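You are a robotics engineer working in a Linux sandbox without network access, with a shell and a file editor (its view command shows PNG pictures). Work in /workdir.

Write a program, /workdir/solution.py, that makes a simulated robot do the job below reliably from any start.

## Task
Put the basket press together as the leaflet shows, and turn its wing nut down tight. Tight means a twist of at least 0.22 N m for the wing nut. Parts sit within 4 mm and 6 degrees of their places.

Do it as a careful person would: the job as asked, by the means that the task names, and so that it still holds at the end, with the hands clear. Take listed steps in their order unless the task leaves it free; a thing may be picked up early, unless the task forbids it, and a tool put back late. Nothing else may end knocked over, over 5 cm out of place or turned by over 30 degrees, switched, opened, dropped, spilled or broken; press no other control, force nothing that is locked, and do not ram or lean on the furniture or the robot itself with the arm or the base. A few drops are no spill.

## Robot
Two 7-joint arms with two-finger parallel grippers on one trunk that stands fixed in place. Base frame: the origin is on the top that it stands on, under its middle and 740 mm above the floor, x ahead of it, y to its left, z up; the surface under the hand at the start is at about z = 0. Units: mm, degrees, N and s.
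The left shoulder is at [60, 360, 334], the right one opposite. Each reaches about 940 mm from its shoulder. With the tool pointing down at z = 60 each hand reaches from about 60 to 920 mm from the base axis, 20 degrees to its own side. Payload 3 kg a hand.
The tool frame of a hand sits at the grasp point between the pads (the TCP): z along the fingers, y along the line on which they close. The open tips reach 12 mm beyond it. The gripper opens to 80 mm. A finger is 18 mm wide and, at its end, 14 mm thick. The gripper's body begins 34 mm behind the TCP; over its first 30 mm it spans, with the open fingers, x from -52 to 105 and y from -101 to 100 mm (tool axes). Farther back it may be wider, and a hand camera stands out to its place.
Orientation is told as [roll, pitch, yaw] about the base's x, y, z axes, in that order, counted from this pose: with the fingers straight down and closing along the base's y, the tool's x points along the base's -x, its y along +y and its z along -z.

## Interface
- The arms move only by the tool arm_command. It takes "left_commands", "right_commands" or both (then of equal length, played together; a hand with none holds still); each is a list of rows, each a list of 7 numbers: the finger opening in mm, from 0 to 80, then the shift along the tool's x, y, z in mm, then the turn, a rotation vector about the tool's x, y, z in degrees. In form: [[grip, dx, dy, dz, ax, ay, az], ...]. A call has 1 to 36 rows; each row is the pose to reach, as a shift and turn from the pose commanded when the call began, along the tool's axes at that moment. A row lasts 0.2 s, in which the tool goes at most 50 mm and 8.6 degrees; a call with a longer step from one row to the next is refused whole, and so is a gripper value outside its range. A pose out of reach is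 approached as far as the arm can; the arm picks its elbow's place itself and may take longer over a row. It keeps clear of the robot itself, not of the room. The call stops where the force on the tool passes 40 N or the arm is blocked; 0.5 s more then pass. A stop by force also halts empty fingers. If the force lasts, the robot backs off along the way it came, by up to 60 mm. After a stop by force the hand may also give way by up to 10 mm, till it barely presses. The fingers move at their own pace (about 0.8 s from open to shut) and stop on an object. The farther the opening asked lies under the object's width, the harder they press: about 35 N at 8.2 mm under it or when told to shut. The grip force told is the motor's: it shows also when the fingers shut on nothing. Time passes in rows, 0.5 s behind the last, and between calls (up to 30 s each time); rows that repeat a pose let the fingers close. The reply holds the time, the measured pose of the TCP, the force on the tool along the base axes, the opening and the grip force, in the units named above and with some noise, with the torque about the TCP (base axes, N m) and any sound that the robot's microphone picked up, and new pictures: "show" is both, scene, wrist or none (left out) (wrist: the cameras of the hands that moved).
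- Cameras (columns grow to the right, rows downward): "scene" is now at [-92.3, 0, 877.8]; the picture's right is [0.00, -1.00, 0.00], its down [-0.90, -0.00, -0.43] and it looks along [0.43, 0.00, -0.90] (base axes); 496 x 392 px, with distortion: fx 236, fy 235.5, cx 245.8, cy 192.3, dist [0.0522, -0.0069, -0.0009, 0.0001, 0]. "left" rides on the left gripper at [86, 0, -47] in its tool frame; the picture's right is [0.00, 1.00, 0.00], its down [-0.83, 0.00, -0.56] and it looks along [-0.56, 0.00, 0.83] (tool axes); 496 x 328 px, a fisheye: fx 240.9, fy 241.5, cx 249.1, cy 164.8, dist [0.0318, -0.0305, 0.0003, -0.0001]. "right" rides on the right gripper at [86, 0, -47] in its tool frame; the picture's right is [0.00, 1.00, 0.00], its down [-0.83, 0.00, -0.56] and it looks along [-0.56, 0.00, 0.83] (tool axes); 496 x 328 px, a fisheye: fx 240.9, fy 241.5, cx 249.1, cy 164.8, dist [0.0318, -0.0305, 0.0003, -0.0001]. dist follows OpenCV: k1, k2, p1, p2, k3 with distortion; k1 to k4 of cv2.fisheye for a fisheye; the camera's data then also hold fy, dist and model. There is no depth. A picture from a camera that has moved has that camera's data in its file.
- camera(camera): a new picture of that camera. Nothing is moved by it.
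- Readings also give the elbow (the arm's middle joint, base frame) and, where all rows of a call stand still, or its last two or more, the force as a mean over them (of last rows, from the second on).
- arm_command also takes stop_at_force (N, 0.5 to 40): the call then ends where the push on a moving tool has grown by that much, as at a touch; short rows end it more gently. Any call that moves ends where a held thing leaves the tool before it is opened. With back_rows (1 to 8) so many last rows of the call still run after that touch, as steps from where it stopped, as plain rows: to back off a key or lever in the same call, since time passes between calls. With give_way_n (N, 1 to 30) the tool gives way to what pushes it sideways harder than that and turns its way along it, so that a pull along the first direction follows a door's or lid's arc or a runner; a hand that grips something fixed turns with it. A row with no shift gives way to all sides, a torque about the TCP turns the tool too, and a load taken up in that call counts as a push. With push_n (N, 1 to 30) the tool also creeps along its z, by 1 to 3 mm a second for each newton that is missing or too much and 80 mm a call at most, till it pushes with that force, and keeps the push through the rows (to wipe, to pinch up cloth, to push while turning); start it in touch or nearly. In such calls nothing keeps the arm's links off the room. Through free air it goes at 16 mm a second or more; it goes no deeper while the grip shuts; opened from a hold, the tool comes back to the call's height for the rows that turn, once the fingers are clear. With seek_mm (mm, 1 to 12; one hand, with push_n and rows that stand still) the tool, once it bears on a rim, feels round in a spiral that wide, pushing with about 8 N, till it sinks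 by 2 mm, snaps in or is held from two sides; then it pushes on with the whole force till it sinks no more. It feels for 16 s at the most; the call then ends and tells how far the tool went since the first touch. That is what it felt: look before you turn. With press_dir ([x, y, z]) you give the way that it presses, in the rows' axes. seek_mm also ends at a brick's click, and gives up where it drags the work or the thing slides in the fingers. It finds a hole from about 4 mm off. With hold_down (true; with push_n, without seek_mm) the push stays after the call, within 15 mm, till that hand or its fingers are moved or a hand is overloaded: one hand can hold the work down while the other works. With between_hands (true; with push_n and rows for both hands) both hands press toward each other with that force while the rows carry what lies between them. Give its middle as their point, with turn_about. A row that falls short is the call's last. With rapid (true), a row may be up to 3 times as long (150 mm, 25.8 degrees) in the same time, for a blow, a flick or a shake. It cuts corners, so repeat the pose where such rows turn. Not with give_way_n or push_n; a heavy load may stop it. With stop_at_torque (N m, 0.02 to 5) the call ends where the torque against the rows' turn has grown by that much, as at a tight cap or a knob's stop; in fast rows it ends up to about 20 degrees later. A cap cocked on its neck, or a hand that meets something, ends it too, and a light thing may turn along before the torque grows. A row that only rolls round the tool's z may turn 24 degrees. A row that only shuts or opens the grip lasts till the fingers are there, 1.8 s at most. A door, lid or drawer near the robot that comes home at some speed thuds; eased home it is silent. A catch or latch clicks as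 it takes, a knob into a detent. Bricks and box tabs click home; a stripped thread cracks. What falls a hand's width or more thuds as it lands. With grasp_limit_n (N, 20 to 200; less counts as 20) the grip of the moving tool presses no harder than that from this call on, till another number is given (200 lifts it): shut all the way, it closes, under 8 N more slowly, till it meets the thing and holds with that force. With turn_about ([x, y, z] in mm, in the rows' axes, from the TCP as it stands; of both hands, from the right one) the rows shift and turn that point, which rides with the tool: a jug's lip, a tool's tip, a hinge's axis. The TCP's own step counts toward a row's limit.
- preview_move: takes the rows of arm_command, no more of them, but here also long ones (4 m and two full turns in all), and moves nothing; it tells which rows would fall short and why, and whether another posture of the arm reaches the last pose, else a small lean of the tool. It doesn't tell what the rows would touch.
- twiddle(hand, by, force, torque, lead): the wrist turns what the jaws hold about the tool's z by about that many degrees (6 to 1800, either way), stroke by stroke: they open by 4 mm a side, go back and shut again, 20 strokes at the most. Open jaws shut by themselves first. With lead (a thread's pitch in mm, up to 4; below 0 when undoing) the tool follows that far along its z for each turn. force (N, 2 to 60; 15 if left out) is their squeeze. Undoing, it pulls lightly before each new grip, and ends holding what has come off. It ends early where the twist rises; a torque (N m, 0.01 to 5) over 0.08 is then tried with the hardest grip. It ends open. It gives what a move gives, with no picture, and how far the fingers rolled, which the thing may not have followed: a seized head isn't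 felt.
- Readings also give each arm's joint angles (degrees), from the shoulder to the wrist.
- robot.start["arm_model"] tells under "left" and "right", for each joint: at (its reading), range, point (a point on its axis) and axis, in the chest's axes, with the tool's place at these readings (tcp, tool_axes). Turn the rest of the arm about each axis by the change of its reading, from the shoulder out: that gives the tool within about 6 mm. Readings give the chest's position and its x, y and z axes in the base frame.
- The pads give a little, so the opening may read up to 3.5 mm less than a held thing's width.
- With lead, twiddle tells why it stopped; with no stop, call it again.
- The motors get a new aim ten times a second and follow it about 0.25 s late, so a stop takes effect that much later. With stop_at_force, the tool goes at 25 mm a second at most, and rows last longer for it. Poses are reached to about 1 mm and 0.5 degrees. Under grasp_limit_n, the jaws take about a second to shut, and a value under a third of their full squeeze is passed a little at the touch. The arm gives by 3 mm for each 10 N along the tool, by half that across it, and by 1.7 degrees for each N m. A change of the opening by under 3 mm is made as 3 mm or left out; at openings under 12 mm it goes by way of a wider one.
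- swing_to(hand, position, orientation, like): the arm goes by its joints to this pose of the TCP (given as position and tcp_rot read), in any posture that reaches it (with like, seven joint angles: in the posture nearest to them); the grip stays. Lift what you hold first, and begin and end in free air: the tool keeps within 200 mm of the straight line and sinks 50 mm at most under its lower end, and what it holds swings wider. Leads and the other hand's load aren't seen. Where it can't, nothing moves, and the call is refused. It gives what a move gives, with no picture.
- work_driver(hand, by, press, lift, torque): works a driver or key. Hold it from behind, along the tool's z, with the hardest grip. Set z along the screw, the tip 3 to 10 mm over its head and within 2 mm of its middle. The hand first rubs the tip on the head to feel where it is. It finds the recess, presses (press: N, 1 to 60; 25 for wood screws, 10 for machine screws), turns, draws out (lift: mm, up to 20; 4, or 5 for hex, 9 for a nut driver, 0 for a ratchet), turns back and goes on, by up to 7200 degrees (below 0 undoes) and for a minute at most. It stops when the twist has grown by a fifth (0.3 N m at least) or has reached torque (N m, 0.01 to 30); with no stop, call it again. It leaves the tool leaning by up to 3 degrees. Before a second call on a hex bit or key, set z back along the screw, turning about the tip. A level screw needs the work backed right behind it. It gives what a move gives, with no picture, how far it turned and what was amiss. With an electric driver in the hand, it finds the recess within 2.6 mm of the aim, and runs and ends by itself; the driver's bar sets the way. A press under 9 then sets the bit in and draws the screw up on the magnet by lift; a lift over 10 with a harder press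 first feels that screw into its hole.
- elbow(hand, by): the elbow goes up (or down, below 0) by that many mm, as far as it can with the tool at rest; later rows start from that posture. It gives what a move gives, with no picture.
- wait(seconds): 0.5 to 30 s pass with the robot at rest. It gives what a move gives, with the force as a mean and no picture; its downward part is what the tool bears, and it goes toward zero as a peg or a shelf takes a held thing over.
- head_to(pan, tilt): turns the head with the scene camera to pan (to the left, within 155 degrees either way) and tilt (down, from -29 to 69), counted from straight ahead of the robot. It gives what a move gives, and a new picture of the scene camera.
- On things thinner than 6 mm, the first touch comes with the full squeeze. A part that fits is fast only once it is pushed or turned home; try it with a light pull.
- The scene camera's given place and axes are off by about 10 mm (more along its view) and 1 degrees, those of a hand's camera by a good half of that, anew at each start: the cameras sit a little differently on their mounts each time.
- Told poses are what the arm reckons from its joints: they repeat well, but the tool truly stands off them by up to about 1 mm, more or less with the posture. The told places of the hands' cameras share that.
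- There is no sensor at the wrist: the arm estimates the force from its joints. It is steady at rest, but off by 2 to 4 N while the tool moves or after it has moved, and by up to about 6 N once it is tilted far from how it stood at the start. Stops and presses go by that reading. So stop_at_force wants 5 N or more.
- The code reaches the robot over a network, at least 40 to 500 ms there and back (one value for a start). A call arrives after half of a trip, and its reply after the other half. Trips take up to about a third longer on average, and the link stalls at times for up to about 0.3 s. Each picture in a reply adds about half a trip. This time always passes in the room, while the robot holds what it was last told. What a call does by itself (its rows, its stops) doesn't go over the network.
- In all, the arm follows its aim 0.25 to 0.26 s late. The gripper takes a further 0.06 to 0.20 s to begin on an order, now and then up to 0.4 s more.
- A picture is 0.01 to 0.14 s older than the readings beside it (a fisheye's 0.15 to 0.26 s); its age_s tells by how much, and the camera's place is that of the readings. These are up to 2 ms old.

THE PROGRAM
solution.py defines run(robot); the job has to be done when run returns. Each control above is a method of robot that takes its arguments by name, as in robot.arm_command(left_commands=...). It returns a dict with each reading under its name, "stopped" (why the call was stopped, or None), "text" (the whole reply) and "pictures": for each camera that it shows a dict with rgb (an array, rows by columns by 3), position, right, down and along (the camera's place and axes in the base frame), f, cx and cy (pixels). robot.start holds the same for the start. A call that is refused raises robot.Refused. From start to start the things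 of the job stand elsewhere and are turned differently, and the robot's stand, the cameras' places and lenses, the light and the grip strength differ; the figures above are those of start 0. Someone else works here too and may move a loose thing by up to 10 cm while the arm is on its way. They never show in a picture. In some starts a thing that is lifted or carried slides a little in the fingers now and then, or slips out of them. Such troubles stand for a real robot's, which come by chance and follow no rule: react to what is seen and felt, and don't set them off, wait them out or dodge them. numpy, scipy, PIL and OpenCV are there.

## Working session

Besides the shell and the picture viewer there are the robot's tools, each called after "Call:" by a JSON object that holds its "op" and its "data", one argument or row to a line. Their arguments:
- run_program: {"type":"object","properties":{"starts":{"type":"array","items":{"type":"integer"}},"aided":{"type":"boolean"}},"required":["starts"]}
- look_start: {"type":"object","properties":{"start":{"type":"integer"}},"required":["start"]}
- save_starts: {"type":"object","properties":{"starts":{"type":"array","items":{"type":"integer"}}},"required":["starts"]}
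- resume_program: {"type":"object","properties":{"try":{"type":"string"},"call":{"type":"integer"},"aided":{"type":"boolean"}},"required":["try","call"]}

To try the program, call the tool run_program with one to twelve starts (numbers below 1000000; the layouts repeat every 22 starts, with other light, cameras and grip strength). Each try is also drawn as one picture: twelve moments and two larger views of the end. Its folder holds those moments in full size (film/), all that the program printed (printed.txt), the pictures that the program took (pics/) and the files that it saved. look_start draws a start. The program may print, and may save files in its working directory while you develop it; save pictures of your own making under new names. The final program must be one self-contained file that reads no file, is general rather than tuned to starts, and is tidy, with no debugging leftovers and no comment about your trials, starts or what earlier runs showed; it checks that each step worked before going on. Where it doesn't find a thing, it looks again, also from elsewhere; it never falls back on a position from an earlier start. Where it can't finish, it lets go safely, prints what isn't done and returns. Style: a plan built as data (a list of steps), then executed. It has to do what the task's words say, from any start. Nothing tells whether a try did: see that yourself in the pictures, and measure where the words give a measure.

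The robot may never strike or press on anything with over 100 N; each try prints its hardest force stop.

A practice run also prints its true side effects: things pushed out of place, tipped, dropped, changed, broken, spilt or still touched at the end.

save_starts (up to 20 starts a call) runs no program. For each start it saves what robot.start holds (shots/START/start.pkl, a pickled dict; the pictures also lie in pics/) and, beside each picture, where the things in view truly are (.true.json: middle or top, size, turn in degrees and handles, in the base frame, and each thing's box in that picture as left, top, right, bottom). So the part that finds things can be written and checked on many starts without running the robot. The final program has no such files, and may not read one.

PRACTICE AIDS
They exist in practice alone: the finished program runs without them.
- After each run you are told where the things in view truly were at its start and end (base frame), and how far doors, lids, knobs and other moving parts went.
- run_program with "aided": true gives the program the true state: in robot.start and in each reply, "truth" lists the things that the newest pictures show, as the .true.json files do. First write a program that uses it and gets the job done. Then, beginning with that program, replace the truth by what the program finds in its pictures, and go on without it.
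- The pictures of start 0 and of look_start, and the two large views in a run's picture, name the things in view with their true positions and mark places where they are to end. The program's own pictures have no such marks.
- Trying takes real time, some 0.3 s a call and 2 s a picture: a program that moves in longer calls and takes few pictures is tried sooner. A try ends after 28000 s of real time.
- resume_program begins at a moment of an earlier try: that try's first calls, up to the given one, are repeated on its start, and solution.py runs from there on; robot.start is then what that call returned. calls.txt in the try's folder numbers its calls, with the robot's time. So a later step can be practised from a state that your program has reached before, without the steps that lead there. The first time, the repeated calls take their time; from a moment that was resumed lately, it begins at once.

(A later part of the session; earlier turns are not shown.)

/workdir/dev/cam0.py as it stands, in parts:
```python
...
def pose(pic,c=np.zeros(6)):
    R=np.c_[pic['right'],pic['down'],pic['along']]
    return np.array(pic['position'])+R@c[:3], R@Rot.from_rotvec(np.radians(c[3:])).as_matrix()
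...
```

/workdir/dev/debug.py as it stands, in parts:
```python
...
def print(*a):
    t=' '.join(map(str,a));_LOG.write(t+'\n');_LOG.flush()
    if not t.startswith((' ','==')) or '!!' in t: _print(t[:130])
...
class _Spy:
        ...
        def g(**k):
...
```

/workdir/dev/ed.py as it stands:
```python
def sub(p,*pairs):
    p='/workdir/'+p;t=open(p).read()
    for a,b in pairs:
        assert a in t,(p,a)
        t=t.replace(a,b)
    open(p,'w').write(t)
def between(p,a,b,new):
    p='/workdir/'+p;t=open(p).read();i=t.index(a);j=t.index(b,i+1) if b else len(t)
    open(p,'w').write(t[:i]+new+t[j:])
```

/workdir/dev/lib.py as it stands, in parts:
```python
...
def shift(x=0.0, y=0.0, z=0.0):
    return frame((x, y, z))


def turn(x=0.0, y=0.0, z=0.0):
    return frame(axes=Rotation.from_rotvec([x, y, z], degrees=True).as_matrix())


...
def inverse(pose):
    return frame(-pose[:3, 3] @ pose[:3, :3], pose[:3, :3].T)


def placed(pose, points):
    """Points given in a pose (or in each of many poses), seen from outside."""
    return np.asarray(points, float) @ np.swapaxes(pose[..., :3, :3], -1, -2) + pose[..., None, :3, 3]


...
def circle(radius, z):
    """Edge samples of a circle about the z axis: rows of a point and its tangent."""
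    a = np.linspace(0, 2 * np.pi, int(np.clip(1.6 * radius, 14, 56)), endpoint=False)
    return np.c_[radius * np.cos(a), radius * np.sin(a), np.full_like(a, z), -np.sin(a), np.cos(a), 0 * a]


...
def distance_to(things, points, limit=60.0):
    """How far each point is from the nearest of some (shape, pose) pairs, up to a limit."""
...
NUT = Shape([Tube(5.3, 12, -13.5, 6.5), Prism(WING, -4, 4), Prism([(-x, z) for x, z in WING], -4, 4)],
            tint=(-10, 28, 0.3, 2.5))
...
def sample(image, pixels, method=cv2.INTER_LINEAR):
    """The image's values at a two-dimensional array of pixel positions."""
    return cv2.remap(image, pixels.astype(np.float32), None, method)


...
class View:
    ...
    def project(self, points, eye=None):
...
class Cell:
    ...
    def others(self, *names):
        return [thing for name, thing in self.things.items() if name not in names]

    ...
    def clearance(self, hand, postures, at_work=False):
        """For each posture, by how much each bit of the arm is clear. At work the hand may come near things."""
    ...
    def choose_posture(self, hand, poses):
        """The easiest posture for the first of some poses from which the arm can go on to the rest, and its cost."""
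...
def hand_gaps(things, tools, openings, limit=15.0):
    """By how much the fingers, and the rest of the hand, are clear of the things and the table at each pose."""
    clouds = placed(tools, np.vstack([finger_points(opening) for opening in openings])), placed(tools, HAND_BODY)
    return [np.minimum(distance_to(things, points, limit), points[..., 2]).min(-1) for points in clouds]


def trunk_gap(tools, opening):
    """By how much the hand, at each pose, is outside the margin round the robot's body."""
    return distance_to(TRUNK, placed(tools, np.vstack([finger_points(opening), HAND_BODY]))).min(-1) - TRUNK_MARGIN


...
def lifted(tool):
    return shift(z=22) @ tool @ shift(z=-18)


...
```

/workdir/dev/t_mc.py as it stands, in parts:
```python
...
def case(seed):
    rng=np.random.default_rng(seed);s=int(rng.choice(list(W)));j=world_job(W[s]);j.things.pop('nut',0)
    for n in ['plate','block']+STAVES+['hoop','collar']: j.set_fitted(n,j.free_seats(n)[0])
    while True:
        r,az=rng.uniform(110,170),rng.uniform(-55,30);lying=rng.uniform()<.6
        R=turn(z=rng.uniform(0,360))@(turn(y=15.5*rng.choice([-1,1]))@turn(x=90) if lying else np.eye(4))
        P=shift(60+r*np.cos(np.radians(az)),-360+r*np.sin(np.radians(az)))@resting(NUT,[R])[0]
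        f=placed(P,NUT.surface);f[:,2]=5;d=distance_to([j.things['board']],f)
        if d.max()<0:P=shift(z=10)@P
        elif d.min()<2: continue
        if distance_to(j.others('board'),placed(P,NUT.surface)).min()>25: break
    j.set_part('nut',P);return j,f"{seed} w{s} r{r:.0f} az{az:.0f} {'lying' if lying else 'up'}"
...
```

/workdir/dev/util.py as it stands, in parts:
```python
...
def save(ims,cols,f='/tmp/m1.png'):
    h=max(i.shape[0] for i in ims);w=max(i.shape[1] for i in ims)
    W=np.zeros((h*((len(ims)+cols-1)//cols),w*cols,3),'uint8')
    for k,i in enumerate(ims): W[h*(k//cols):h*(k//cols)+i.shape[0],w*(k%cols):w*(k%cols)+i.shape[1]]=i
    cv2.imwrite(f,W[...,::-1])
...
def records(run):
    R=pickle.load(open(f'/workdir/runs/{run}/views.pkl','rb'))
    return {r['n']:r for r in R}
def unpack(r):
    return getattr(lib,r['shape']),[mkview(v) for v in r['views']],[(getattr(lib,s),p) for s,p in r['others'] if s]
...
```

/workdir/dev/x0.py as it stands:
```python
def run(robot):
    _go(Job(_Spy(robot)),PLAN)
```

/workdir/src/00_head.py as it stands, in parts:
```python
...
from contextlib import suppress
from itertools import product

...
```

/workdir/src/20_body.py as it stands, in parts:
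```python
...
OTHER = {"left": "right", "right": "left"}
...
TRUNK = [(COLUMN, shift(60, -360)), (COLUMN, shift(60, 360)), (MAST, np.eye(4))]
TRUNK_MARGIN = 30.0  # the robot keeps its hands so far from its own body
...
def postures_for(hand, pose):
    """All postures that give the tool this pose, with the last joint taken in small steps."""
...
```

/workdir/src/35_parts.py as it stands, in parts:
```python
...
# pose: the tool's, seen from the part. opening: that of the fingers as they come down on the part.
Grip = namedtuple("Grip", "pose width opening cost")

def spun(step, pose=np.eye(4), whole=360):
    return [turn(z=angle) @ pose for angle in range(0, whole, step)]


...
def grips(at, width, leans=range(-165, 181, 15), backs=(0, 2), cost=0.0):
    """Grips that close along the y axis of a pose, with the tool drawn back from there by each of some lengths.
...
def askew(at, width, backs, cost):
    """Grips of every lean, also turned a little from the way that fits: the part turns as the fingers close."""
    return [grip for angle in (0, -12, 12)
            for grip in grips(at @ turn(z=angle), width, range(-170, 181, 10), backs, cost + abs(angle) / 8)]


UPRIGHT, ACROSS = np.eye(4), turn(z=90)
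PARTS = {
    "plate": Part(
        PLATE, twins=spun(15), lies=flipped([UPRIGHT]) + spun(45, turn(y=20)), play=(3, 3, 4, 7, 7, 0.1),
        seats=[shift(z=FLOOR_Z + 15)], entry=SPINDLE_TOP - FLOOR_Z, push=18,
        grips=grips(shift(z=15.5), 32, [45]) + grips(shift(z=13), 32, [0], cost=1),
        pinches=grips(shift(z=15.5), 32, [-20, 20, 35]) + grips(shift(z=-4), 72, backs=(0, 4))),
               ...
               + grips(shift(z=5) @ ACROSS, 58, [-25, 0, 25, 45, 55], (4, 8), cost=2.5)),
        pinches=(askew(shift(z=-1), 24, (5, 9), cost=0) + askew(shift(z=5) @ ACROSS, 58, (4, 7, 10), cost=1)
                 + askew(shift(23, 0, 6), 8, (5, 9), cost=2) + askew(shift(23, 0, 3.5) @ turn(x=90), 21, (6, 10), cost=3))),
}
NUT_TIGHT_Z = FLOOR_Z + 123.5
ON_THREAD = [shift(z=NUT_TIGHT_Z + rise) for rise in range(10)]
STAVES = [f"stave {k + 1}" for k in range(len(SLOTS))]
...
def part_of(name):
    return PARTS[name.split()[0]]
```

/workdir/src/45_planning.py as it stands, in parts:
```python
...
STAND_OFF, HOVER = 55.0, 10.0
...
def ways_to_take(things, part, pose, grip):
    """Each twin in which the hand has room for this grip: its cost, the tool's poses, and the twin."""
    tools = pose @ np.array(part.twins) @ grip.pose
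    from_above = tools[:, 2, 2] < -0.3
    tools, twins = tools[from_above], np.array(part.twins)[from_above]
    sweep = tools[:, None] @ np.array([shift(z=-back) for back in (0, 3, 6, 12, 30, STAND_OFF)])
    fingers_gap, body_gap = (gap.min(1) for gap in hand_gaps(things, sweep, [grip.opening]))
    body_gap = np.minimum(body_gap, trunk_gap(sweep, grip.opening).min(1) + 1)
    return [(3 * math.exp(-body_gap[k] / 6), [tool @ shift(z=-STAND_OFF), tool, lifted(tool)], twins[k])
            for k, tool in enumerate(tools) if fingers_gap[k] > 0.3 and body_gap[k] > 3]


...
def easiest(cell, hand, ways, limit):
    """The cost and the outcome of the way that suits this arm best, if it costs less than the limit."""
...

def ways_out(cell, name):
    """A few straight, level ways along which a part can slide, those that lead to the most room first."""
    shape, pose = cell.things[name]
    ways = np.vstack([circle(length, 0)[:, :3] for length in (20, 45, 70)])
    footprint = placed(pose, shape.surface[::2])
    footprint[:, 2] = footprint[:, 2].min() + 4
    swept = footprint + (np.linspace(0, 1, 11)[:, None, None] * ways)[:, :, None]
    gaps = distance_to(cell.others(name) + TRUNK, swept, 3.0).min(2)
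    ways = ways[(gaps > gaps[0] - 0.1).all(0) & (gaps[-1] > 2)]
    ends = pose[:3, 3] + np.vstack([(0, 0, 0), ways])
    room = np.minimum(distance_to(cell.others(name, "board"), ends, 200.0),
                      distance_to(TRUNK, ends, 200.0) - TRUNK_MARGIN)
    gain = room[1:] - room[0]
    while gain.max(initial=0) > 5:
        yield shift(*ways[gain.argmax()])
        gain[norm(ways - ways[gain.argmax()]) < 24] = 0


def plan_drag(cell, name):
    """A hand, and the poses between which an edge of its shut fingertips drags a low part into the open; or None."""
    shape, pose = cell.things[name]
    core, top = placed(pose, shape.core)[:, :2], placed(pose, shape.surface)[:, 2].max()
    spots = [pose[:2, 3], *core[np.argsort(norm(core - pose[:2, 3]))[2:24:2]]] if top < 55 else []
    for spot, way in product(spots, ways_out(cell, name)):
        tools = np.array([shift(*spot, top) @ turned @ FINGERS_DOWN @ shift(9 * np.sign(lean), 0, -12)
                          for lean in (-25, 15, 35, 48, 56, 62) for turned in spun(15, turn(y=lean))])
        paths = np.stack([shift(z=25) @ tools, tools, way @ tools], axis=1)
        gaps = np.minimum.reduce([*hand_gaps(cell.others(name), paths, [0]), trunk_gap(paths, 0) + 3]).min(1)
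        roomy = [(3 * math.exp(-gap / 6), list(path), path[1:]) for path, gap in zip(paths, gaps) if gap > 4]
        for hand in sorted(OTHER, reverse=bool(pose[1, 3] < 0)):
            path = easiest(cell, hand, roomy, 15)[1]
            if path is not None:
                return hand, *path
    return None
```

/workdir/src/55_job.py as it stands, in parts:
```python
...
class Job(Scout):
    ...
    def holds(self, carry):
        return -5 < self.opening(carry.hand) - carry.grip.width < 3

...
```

```bash
cd /workdir; export PYTHONPATH=$PYTHONPATH:/workdir/dev OMP_NUM_THREADS=1
python3 - <<'P'
from ed import *
sub('src/45_planning.py',
("""    room = np.minimum(distance_to(cell.others(name, "board"), ends, 200.0),
                      distance_to(TRUNK, ends, 200.0) - TRUNK_MARGIN)
""","""    within_work_area = ends[:, 1] - cell.things["board"].pose[1, 3] + 220
    room = np.minimum.reduce([distance_to(cell.others(name, "board"), ends, 200.0),
                              distance_to(TRUNK, ends, 200.0) - TRUNK_MARGIN, within_work_area])
"""))
sub('src/35_parts.py',("for angle in (0, -12, 12)","for angle in (0, -12, 12, -24, 24)"),("cost + abs(angle) / 8)","cost + angle ** 2 / 100)"))
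P
dev/build.sh dev/debug.py dev/x0.py; cd dev; (timeout 280 python3 t_mc.py "[44,2,16,38]" & timeout 280 python3 t_mc.py "[59,33,25,0,3]"; wait)
```

```text
59 w16 r160 az-45 lying DEAD 8s
44 w15 r161 az-41 lying drag[17, 11] DEAD 16s
2 w17 r154 az-39 lying DEAD 7s
33 w17 r125 az-51 lying drag[38, 24] drag[17, -11] DEAD 27s
16 w9 r136 az-47 lying drag[20, 0] drag[44, 10] shr90/w58/9 shr0/w58/13 FITr6/4 56s
25 w9 r110 az-37 lying drag[-44, -55] drag[44, 10] shr90/w21/17 shr0/w58/9 FITr6/4 45s
0 w17 r126 az-52 lying drag[68, 16] shr90/w58/8 shl20/w58/9 FITr0/3 80s
3 w16 r128 az-55 up drag[-8, -18] shr0/w8/11 FITr0/3 13s
38 w2 r139 az-44 lying drag[66, 23] drag[35, 28] shr90/w21/16 shr90/w58/5 shr20/w58/7 FITl0/3 104s
```

```bash
cd /workdir; export PYTHONPATH=$PYTHONPATH:/workdir/dev OMP_NUM_THREADS=1
python3 - <<'P'
from ed import *
sub('src/35_parts.py',("for angle in (0, -12, 12, -24, 24)","for angle in (0, -12, 12)"),("cost + angle ** 2 / 100)","cost + abs(angle) / 8)"),
("""Grip = namedtuple("Grip", "pose width opening cost")""","""# slack: by how much less than the width the shut fingers may stand open.
Grip = namedtuple("Grip", "pose width opening cost slack", defaults=[5.0])"""),
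("""UPRIGHT, ACROSS =""",'''def rough_grips(shape, at, backs, cost):
    """Grips in every direction about the z axis of a pose, each as wide as the shape is there."""
    found = []
    for way in spun(15):
        points = placed(inverse(at @ way), shape.surface)
        between = points[abs(points[:, 0]) < 10, 1]
        middle = at @ way @ shift(y=(between.min() + between.max()) / 2)
        found += grips(middle, float(np.ptp(between)), range(-15, 61, 15), backs, cost)
    return [grip._replace(slack=grip.width - 5) for grip in found]


UPRIGHT, ACROSS ='''),
("""        pinches=(askew(shift(z=-1), 24, (5, 9), cost=0) + askew(shift(z=5) @ ACROSS, 58, (4, 7, 10), cost=1)
                 + askew(shift(23, 0, 6), 8, (5, 9), cost=2) + askew(shift(23, 0, 3.5) @ turn(x=90), 21, (6, 10), cost=3))),
""","""        pinches=(askew(shift(z=-1), 24, (5, 9), cost=0) + askew(shift(z=5) @ ACROSS, 58, (4, 7, 10), cost=1)
                 + askew(shift(23, 0, 6), 8, (5, 9), cost=2)
                 + askew(shift(23, 0, 3.5) @ turn(x=90), 21, (6, 10), cost=3)
                 + rough_grips(NUT, turn(x=90), (5, 10), cost=10))),
"""))
sub('src/55_job.py',("return -5 < self.opening","return -carry.grip.slack < self.opening"))
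P
dev/build.sh dev/debug.py dev/x0.py; cd dev; python3 -c "
from util import *
print([round(g.width) for g in PARTS['nut'].pinches[-288::12]])"; (timeout 400 python3 t_mc.py "[44,2,16,38]" & timeout 400 python3 t_mc.py "[59,33,25,0,4,5]"; wait)
```

```text
[20, 25, 35, 46, 56, 61, 58, 61, 56, 46, 35, 25, 20, 25, 35, 46, 56, 61, 58, 61, 56, 46, 35, 25]
59 w16 r160 az-45 lying DEAD 6s
44 w15 r161 az-41 lying drag[17, 11] DEAD 13s
2 w17 r154 az-39 lying DEAD 6s
33 w17 r125 az-51 lying drag[38, 24] drag[17, -11] DEAD 22s
25 w9 r110 az-37 lying drag[-44, -55] drag[44, 10] shr90/w21/17 shr0/w58/9 FITr6/4 42s
16 w9 r136 az-47 lying drag[20, 0] drag[44, 10] shr90/w58/9 shr0/w58/13 FITr6/4 58s
0 w17 r126 az-52 lying drag[68, 16] shr90/w58/8 shl20/w58/9 FITr0/3 82s
4 w15 r150 az-44 lying drag[66, 23] DEAD 17s
5 w15 r149 az-35 lying drag[45, 5] DEAD 14s
38 w2 r139 az-44 lying drag[66, 23] drag[35, 28] shr90/w21/16 shr90/w58/5 shr20/w58/7 FITl0/3 122s
```

```bash
cd /workdir/dev; export PYTHONPATH=$PYTHONPATH:/workdir/dev OMP_NUM_THREADS=1
cat > t_16.py <<'P'
from t_mc import *
j,tag=case(int(sys.argv[1]));P=j.things['nut'].pose;print(tag,P[:3,3],{k:t.pose[:3,3].round().tolist() for k,t in j.things.items() if k in('holder','glass','board')})
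for g in PARTS['nut'].pinches[-288:]:
  for tw in PARTS['nut'].twins:
    T=P@tw@g.pose
    if T[2,2]>-.3: continue
    f,b=hand_gaps(j.others(),T,[g.opening]);tg=trunk_gap(T,g.opening)
    if tg<0 or b<0: continue
    q=postures_for('right',T);c=j.clearance('right',q,True) if len(q) else np.zeros((1,1))-99;k=c.min(1).argmax()
    print('w',round(g.width),'z',T[:3,2],'y',T[:2,1],'f %.1f b %.1f tg %.1f'%(f,b,tg),'arm %.0f'%c[k].min(),c[k].argmin(),np.round([j.choose_posture(h,[T@shift(z=-55),T,lifted(T)])[1] for h in('right','left')],1))
P
python3 t_16.py 59 | head -50
```

```text
59 w16 r160 az-45 lying [ 172.71 -472.95   12.  ] {'glass': [310.0, -585.0, -2.0], 'holder': [226.0, -545.0, 1.0], 'board': [330.0, -303.0, 0.0]}
w 56 z [-0.58 -0.27 -0.77] y [-0.14  0.96] f -5.0 b 0.0 tg 7.1 arm 20 41 [5.2 inf]
w 46 z [-0.2  -0.   -0.98] y [-0.92 -0.35] f -4.8 b 1.7 tg 14.3 arm 20 41 [inf inf]
w 46 z [-0.1  -0.25 -0.96] y [-0.92 -0.35] f -5.8 b 15.0 tg 1.9 arm 11 56 [inf inf]
w 46 z [-0.2  -0.   -0.98] y [-0.92 -0.35] f 0.7 b 6.6 tg 15.1 arm 20 41 [inf inf]
w 46 z [-0.1  -0.25 -0.96] y [-0.92 -0.35] f -0.4 b 15.0 tg 1.8 arm 11 56 [inf inf]
w 61 z [-0.31 -0.08 -0.95] y [-0.6  -0.76] f -10.1 b 0.6 tg 15.4 arm 20 41 [inf inf]
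w 58 z [-0.34 -0.14 -0.93] y [-0.38 -0.89] f -10.4 b 7.1 tg 12.3 arm 20 41 [inf inf]
w 58 z [-0.34 -0.14 -0.93] y [-0.38 -0.89] f -4.9 b 11.7 tg 13.2 arm 20 41 [inf inf]
w 61 z [-0.36 -0.2  -0.91] y [-0.12 -0.96] f -10.4 b 6.4 tg 12.8 arm 20 41 [inf inf]
w 61 z [-0.36 -0.2  -0.91] y [-0.12 -0.96] f -5.1 b 10.9 tg 13.5 arm 20 41 [inf inf]
```

```bash
cd /workdir/dev; export PYTHONPATH=$PYTHONPATH:/workdir/dev OMP_NUM_THREADS=1
cat > t_cloth.py <<'P'
from util import *
ims=[]
for run,ns,dy in(('026_start3',[44,46,49,50,51],-100),('026_start16',[47,49,50,51,53],0)):
    R=records(run);V=[v for n in ns for v in unpack(R[n])[1]]
    xs,ys=np.arange(0,320,1.),np.arange(-380,-700,-1.)+dy
    X,Y=np.meshgrid(xs,ys);best=np.full(X.shape,9e9);H=np.zeros(X.shape);C=np.zeros(X.shape+(3,))
    for z in range(0,60,2):
        P=np.dstack([X,Y,0*X+z]);px=[v.project(P) for v in V]
        S=np.array([sample(np.log(v.smooth+20),p) for v,p in zip(V,px)]);M=np.array([sample(v.valid.astype('f'),p)*(p[...,1]<215)>.9 for v,p in zip(V,px)])
        S-=np.array([cv2.GaussianBlur(s,(0,0),8) for s in S]);n=M.sum(0)+1e-6;m=(S*M[...,None]).sum(0)/n[...,None]
        e=cv2.GaussianBlur((((S-m)**2).sum(-1)*M).sum(0),(0,0),3)/cv2.GaussianBlur(((S**2).sum(-1)*M).sum(0)+1e-4,(0,0),3)*n/np.maximum(n-1,.01)+(n<2.5)*9
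        k=e<best;best[k]=e[k];H[k]=z;C[k]=((np.array([sample(v.smooth,p) for v,p in zip(V,px)])*M[...,None]).sum(0)/n[...,None])[k]
    teal=(C[...,1]>C[...,0]*1.3)&(best<.5)
    print(run,'cloth x',np.percentile(X[teal],[1,99]),'y',np.percentile(Y[teal],[1,99]),'h',np.percentile(H[teal],[10,50,90,98]))
    ims+=[C.astype('uint8'),cv2.applyColorMap((H*4).astype('uint8'),cv2.COLORMAP_JET)[...,::-1]*(best<.6)[...,None]]
save(ims,4)
P
python3 t_cloth.py
```

```text
026_start3 cloth x [  2. 139.] y [-797. -630.] h [ 0. 10. 28. 38.]
026_start16 cloth x [  1. 141.] y [-696.   -519.04] h [ 0. 12. 36. 48.]
```

View /tmp/m1.png

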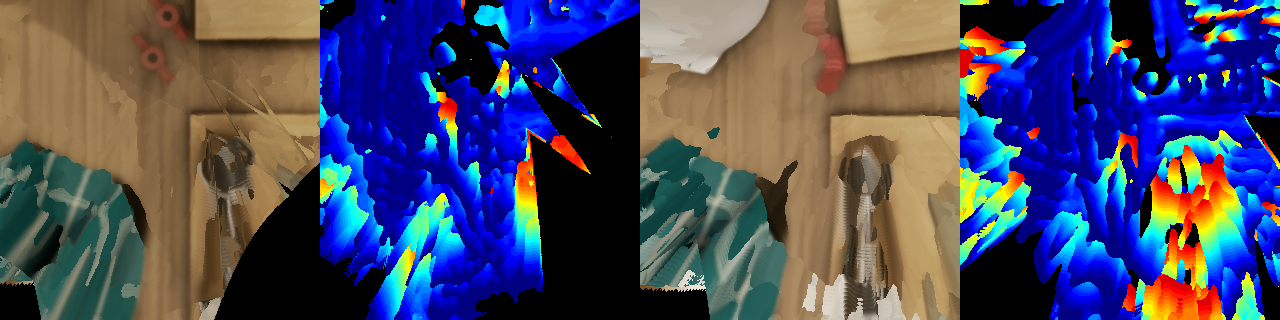

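```bash
cd /workdir; export PYTHONPATH=$PYTHONPATH:/workdir/dev OMP_NUM_THREADS=1
python3 - <<'P'
from ed import *
sub('src/35_parts.py',("""# slack: by how much less than the width the shut fingers may stand open.
Grip = namedtuple("Grip", "pose width opening cost slack", defaults=[5.0])""","""Grip = namedtuple("Grip", "pose width opening cost")"""),
("""cost=3)
                 + rough_grips(NUT, turn(x=90), (5, 10), cost=10))),""","""cost=3))),"""))
between('src/35_parts.py','def rough_grips','UPRIGHT, ACROSS =','')
sub('src/55_job.py',("return -carry.grip.slack < self.opening","return -5 < self.opening"))
sub('src/45_planning.py',("""    return [(3 * math.exp(-body_gap[k] / 6), [tool @ shift(z=-STAND_OFF), tool, lifted(tool)], twins[k])
""","""    costs = 3 * np.exp(-body_gap / 6) + 2 * np.exp(-fingers_gap / 1.5)
    return [(costs[k], [tool @ shift(z=-STAND_OFF), tool, lifted(tool)], twins[k])
"""))
between('src/45_planning.py','def ways_out','def plan_drag','''def could_take(cell, name, pose):
    """Tells whether a hand could take a part, if that lay in this pose."""
    part = part_of(name)
    things = cell.others(name) + [(part.shape, pose)]
    ways = [way for grip in part.grips + part.pinches[::2] for way in ways_to_take(things, part, pose, grip)]
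    return any(easiest(cell, hand, ways[::1 + len(ways) // 30], 6)[1] is not None for hand in OTHER)


def ways_out(cell, name):
    """Level shifts by which a part can slide: to where it could be taken, else at least to more room."""
    shape, pose = cell.things[name]
    ways = np.vstack([circle(length, 0)[::2, :3] for length in (20, 45, 70, 100)])
    footprint = placed(pose, shape.surface[::2])
    footprint[:, 2] = footprint[:, 2].min() + 4
    swept = footprint + (np.linspace(0, 1, 15)[:, None, None] * ways)[:, :, None]
    gaps = distance_to(cell.others(name) + TRUNK, swept, 3.0).min(2)
    near_board = pose[1, 3] + ways[:, 1] > min(pose[1, 3], cell.things["board"].pose[1, 3] - 195)
    ways = ways[(gaps > gaps[0] - 0.1).all(0) & (gaps[-1] > 2) & near_board]
    ends = pose[:3, 3] + np.vstack([(0, 0, 0), ways])
    room = np.minimum(distance_to(cell.others(name, "board"), ends, 200.0),
                      distance_to(TRUNK, ends, 200.0) - TRUNK_MARGIN)
    shifts = [(shift(*ways[k]), room[k + 1] - room[0]) for k in np.argsort(-room[1:])]
    return ([*islice((way for way, _ in shifts if could_take(cell, name, way @ pose)), 6)]
            + [way for way, gain in shifts if gain > 5])


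''')
sub('src/00_head.py',("import product","import islice, product"))
P
dev/build.sh dev/debug.py dev/x0.py; cd dev; (timeout 550 python3 t_mc.py "[44,2,16,38,17,31]" & timeout 550 python3 t_mc.py "[59,33,25,0,4,5,28]"; wait)
```

```text
44 w15 r161 az-41 lying drag[100, 0] shr90/w21/8 shr0/w58/10 FITr0/3 71s
59 w16 r160 az-45 lying drag[100, 0] drag[97, 22] drag[100, 0] shr0/w58/10 FITr0/3 83s
2 w17 r154 az-39 lying drag[100, 0] shr90/w21/7 shr0/w58/10 FITr16/5 82s
16 w9 r136 az-47 lying drag[100, 0] drag[100, 0] shr20/w58/13 FITl0/4 68s
33 w17 r125 az-51 lying drag[-35, -28] drag[20, 0] drag[-20, 0] drag[20, 0] drag[-20, 0] drag[20, 0] LOOP 156s
38 w2 r139 az-44 lying DEAD 26s
17 w16 r111 az-33 up drag[14, 14] drag[-62, -78] shr0/w58/4 FITr0/3 57s
25 w9 r110 az-37 lying drag[-44, -55] drag[90, 43] drag[100, 0] shr0/w58/10 FITr0/3 74s
31 w14 r114 az2 lying drag[0, -100] shr90/w58/9 shr0/w58/15 FITr11/5 50s
0 w17 r126 az-52 lying drag[68, 16] shr90/w58/9 shl20/w58/10 FITr0/3 87s
4 w15 r150 az-44 lying drag[97, 22] shr20/w58/14 FITr0/3 22s
```

```bash
cd /workdir/dev; export PYTHONPATH=$PYTHONPATH:/workdir/dev OMP_NUM_THREADS=1
(python3 t_shove.py 14,17 /tmp/a1.png & python3 t_shove.py 16,9 /tmp/a2.png; wait)
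sed -i 's/r,az=rng.uniform(110,170),rng.uniform(-55,30)/r,az=rng.uniform(110,135),rng.uniform(-28,30)/' t_mc.py
nohup python3 t_mc.py "range(100,150,2)" > /tmp/mc0.txt 2>&1 &
nohup python3 t_mc.py "range(101,150,2)" > /tmp/mc1.txt 2>&1 &
sleep 1; tail -3 ../solution.py
```

```text
14 right [ 177.27 -364.66   38.79] [-0.83  0.   -0.56] [ 22.25 -97.49   0.  ] 24.6 1.3 5
16 right [ 175.65 -394.11   38.32] [-0.83  0.   -0.56] [ 14.14 -14.14   0.  ] 24.1 1.7 21
9 right [ 182.57 -328.02   41.17] [-0.8  -0.21 -0.56] [-22.25  97.49   0.  ] 27.0 10.7 7
17 right [ 175.3  -397.21   41.17] [-0.72  0.41 -0.56] [18.48 -7.65  0.  ] 27.0 3.1 24

def run(robot):
    _go(Job(_Spy(robot)),PLAN)
```

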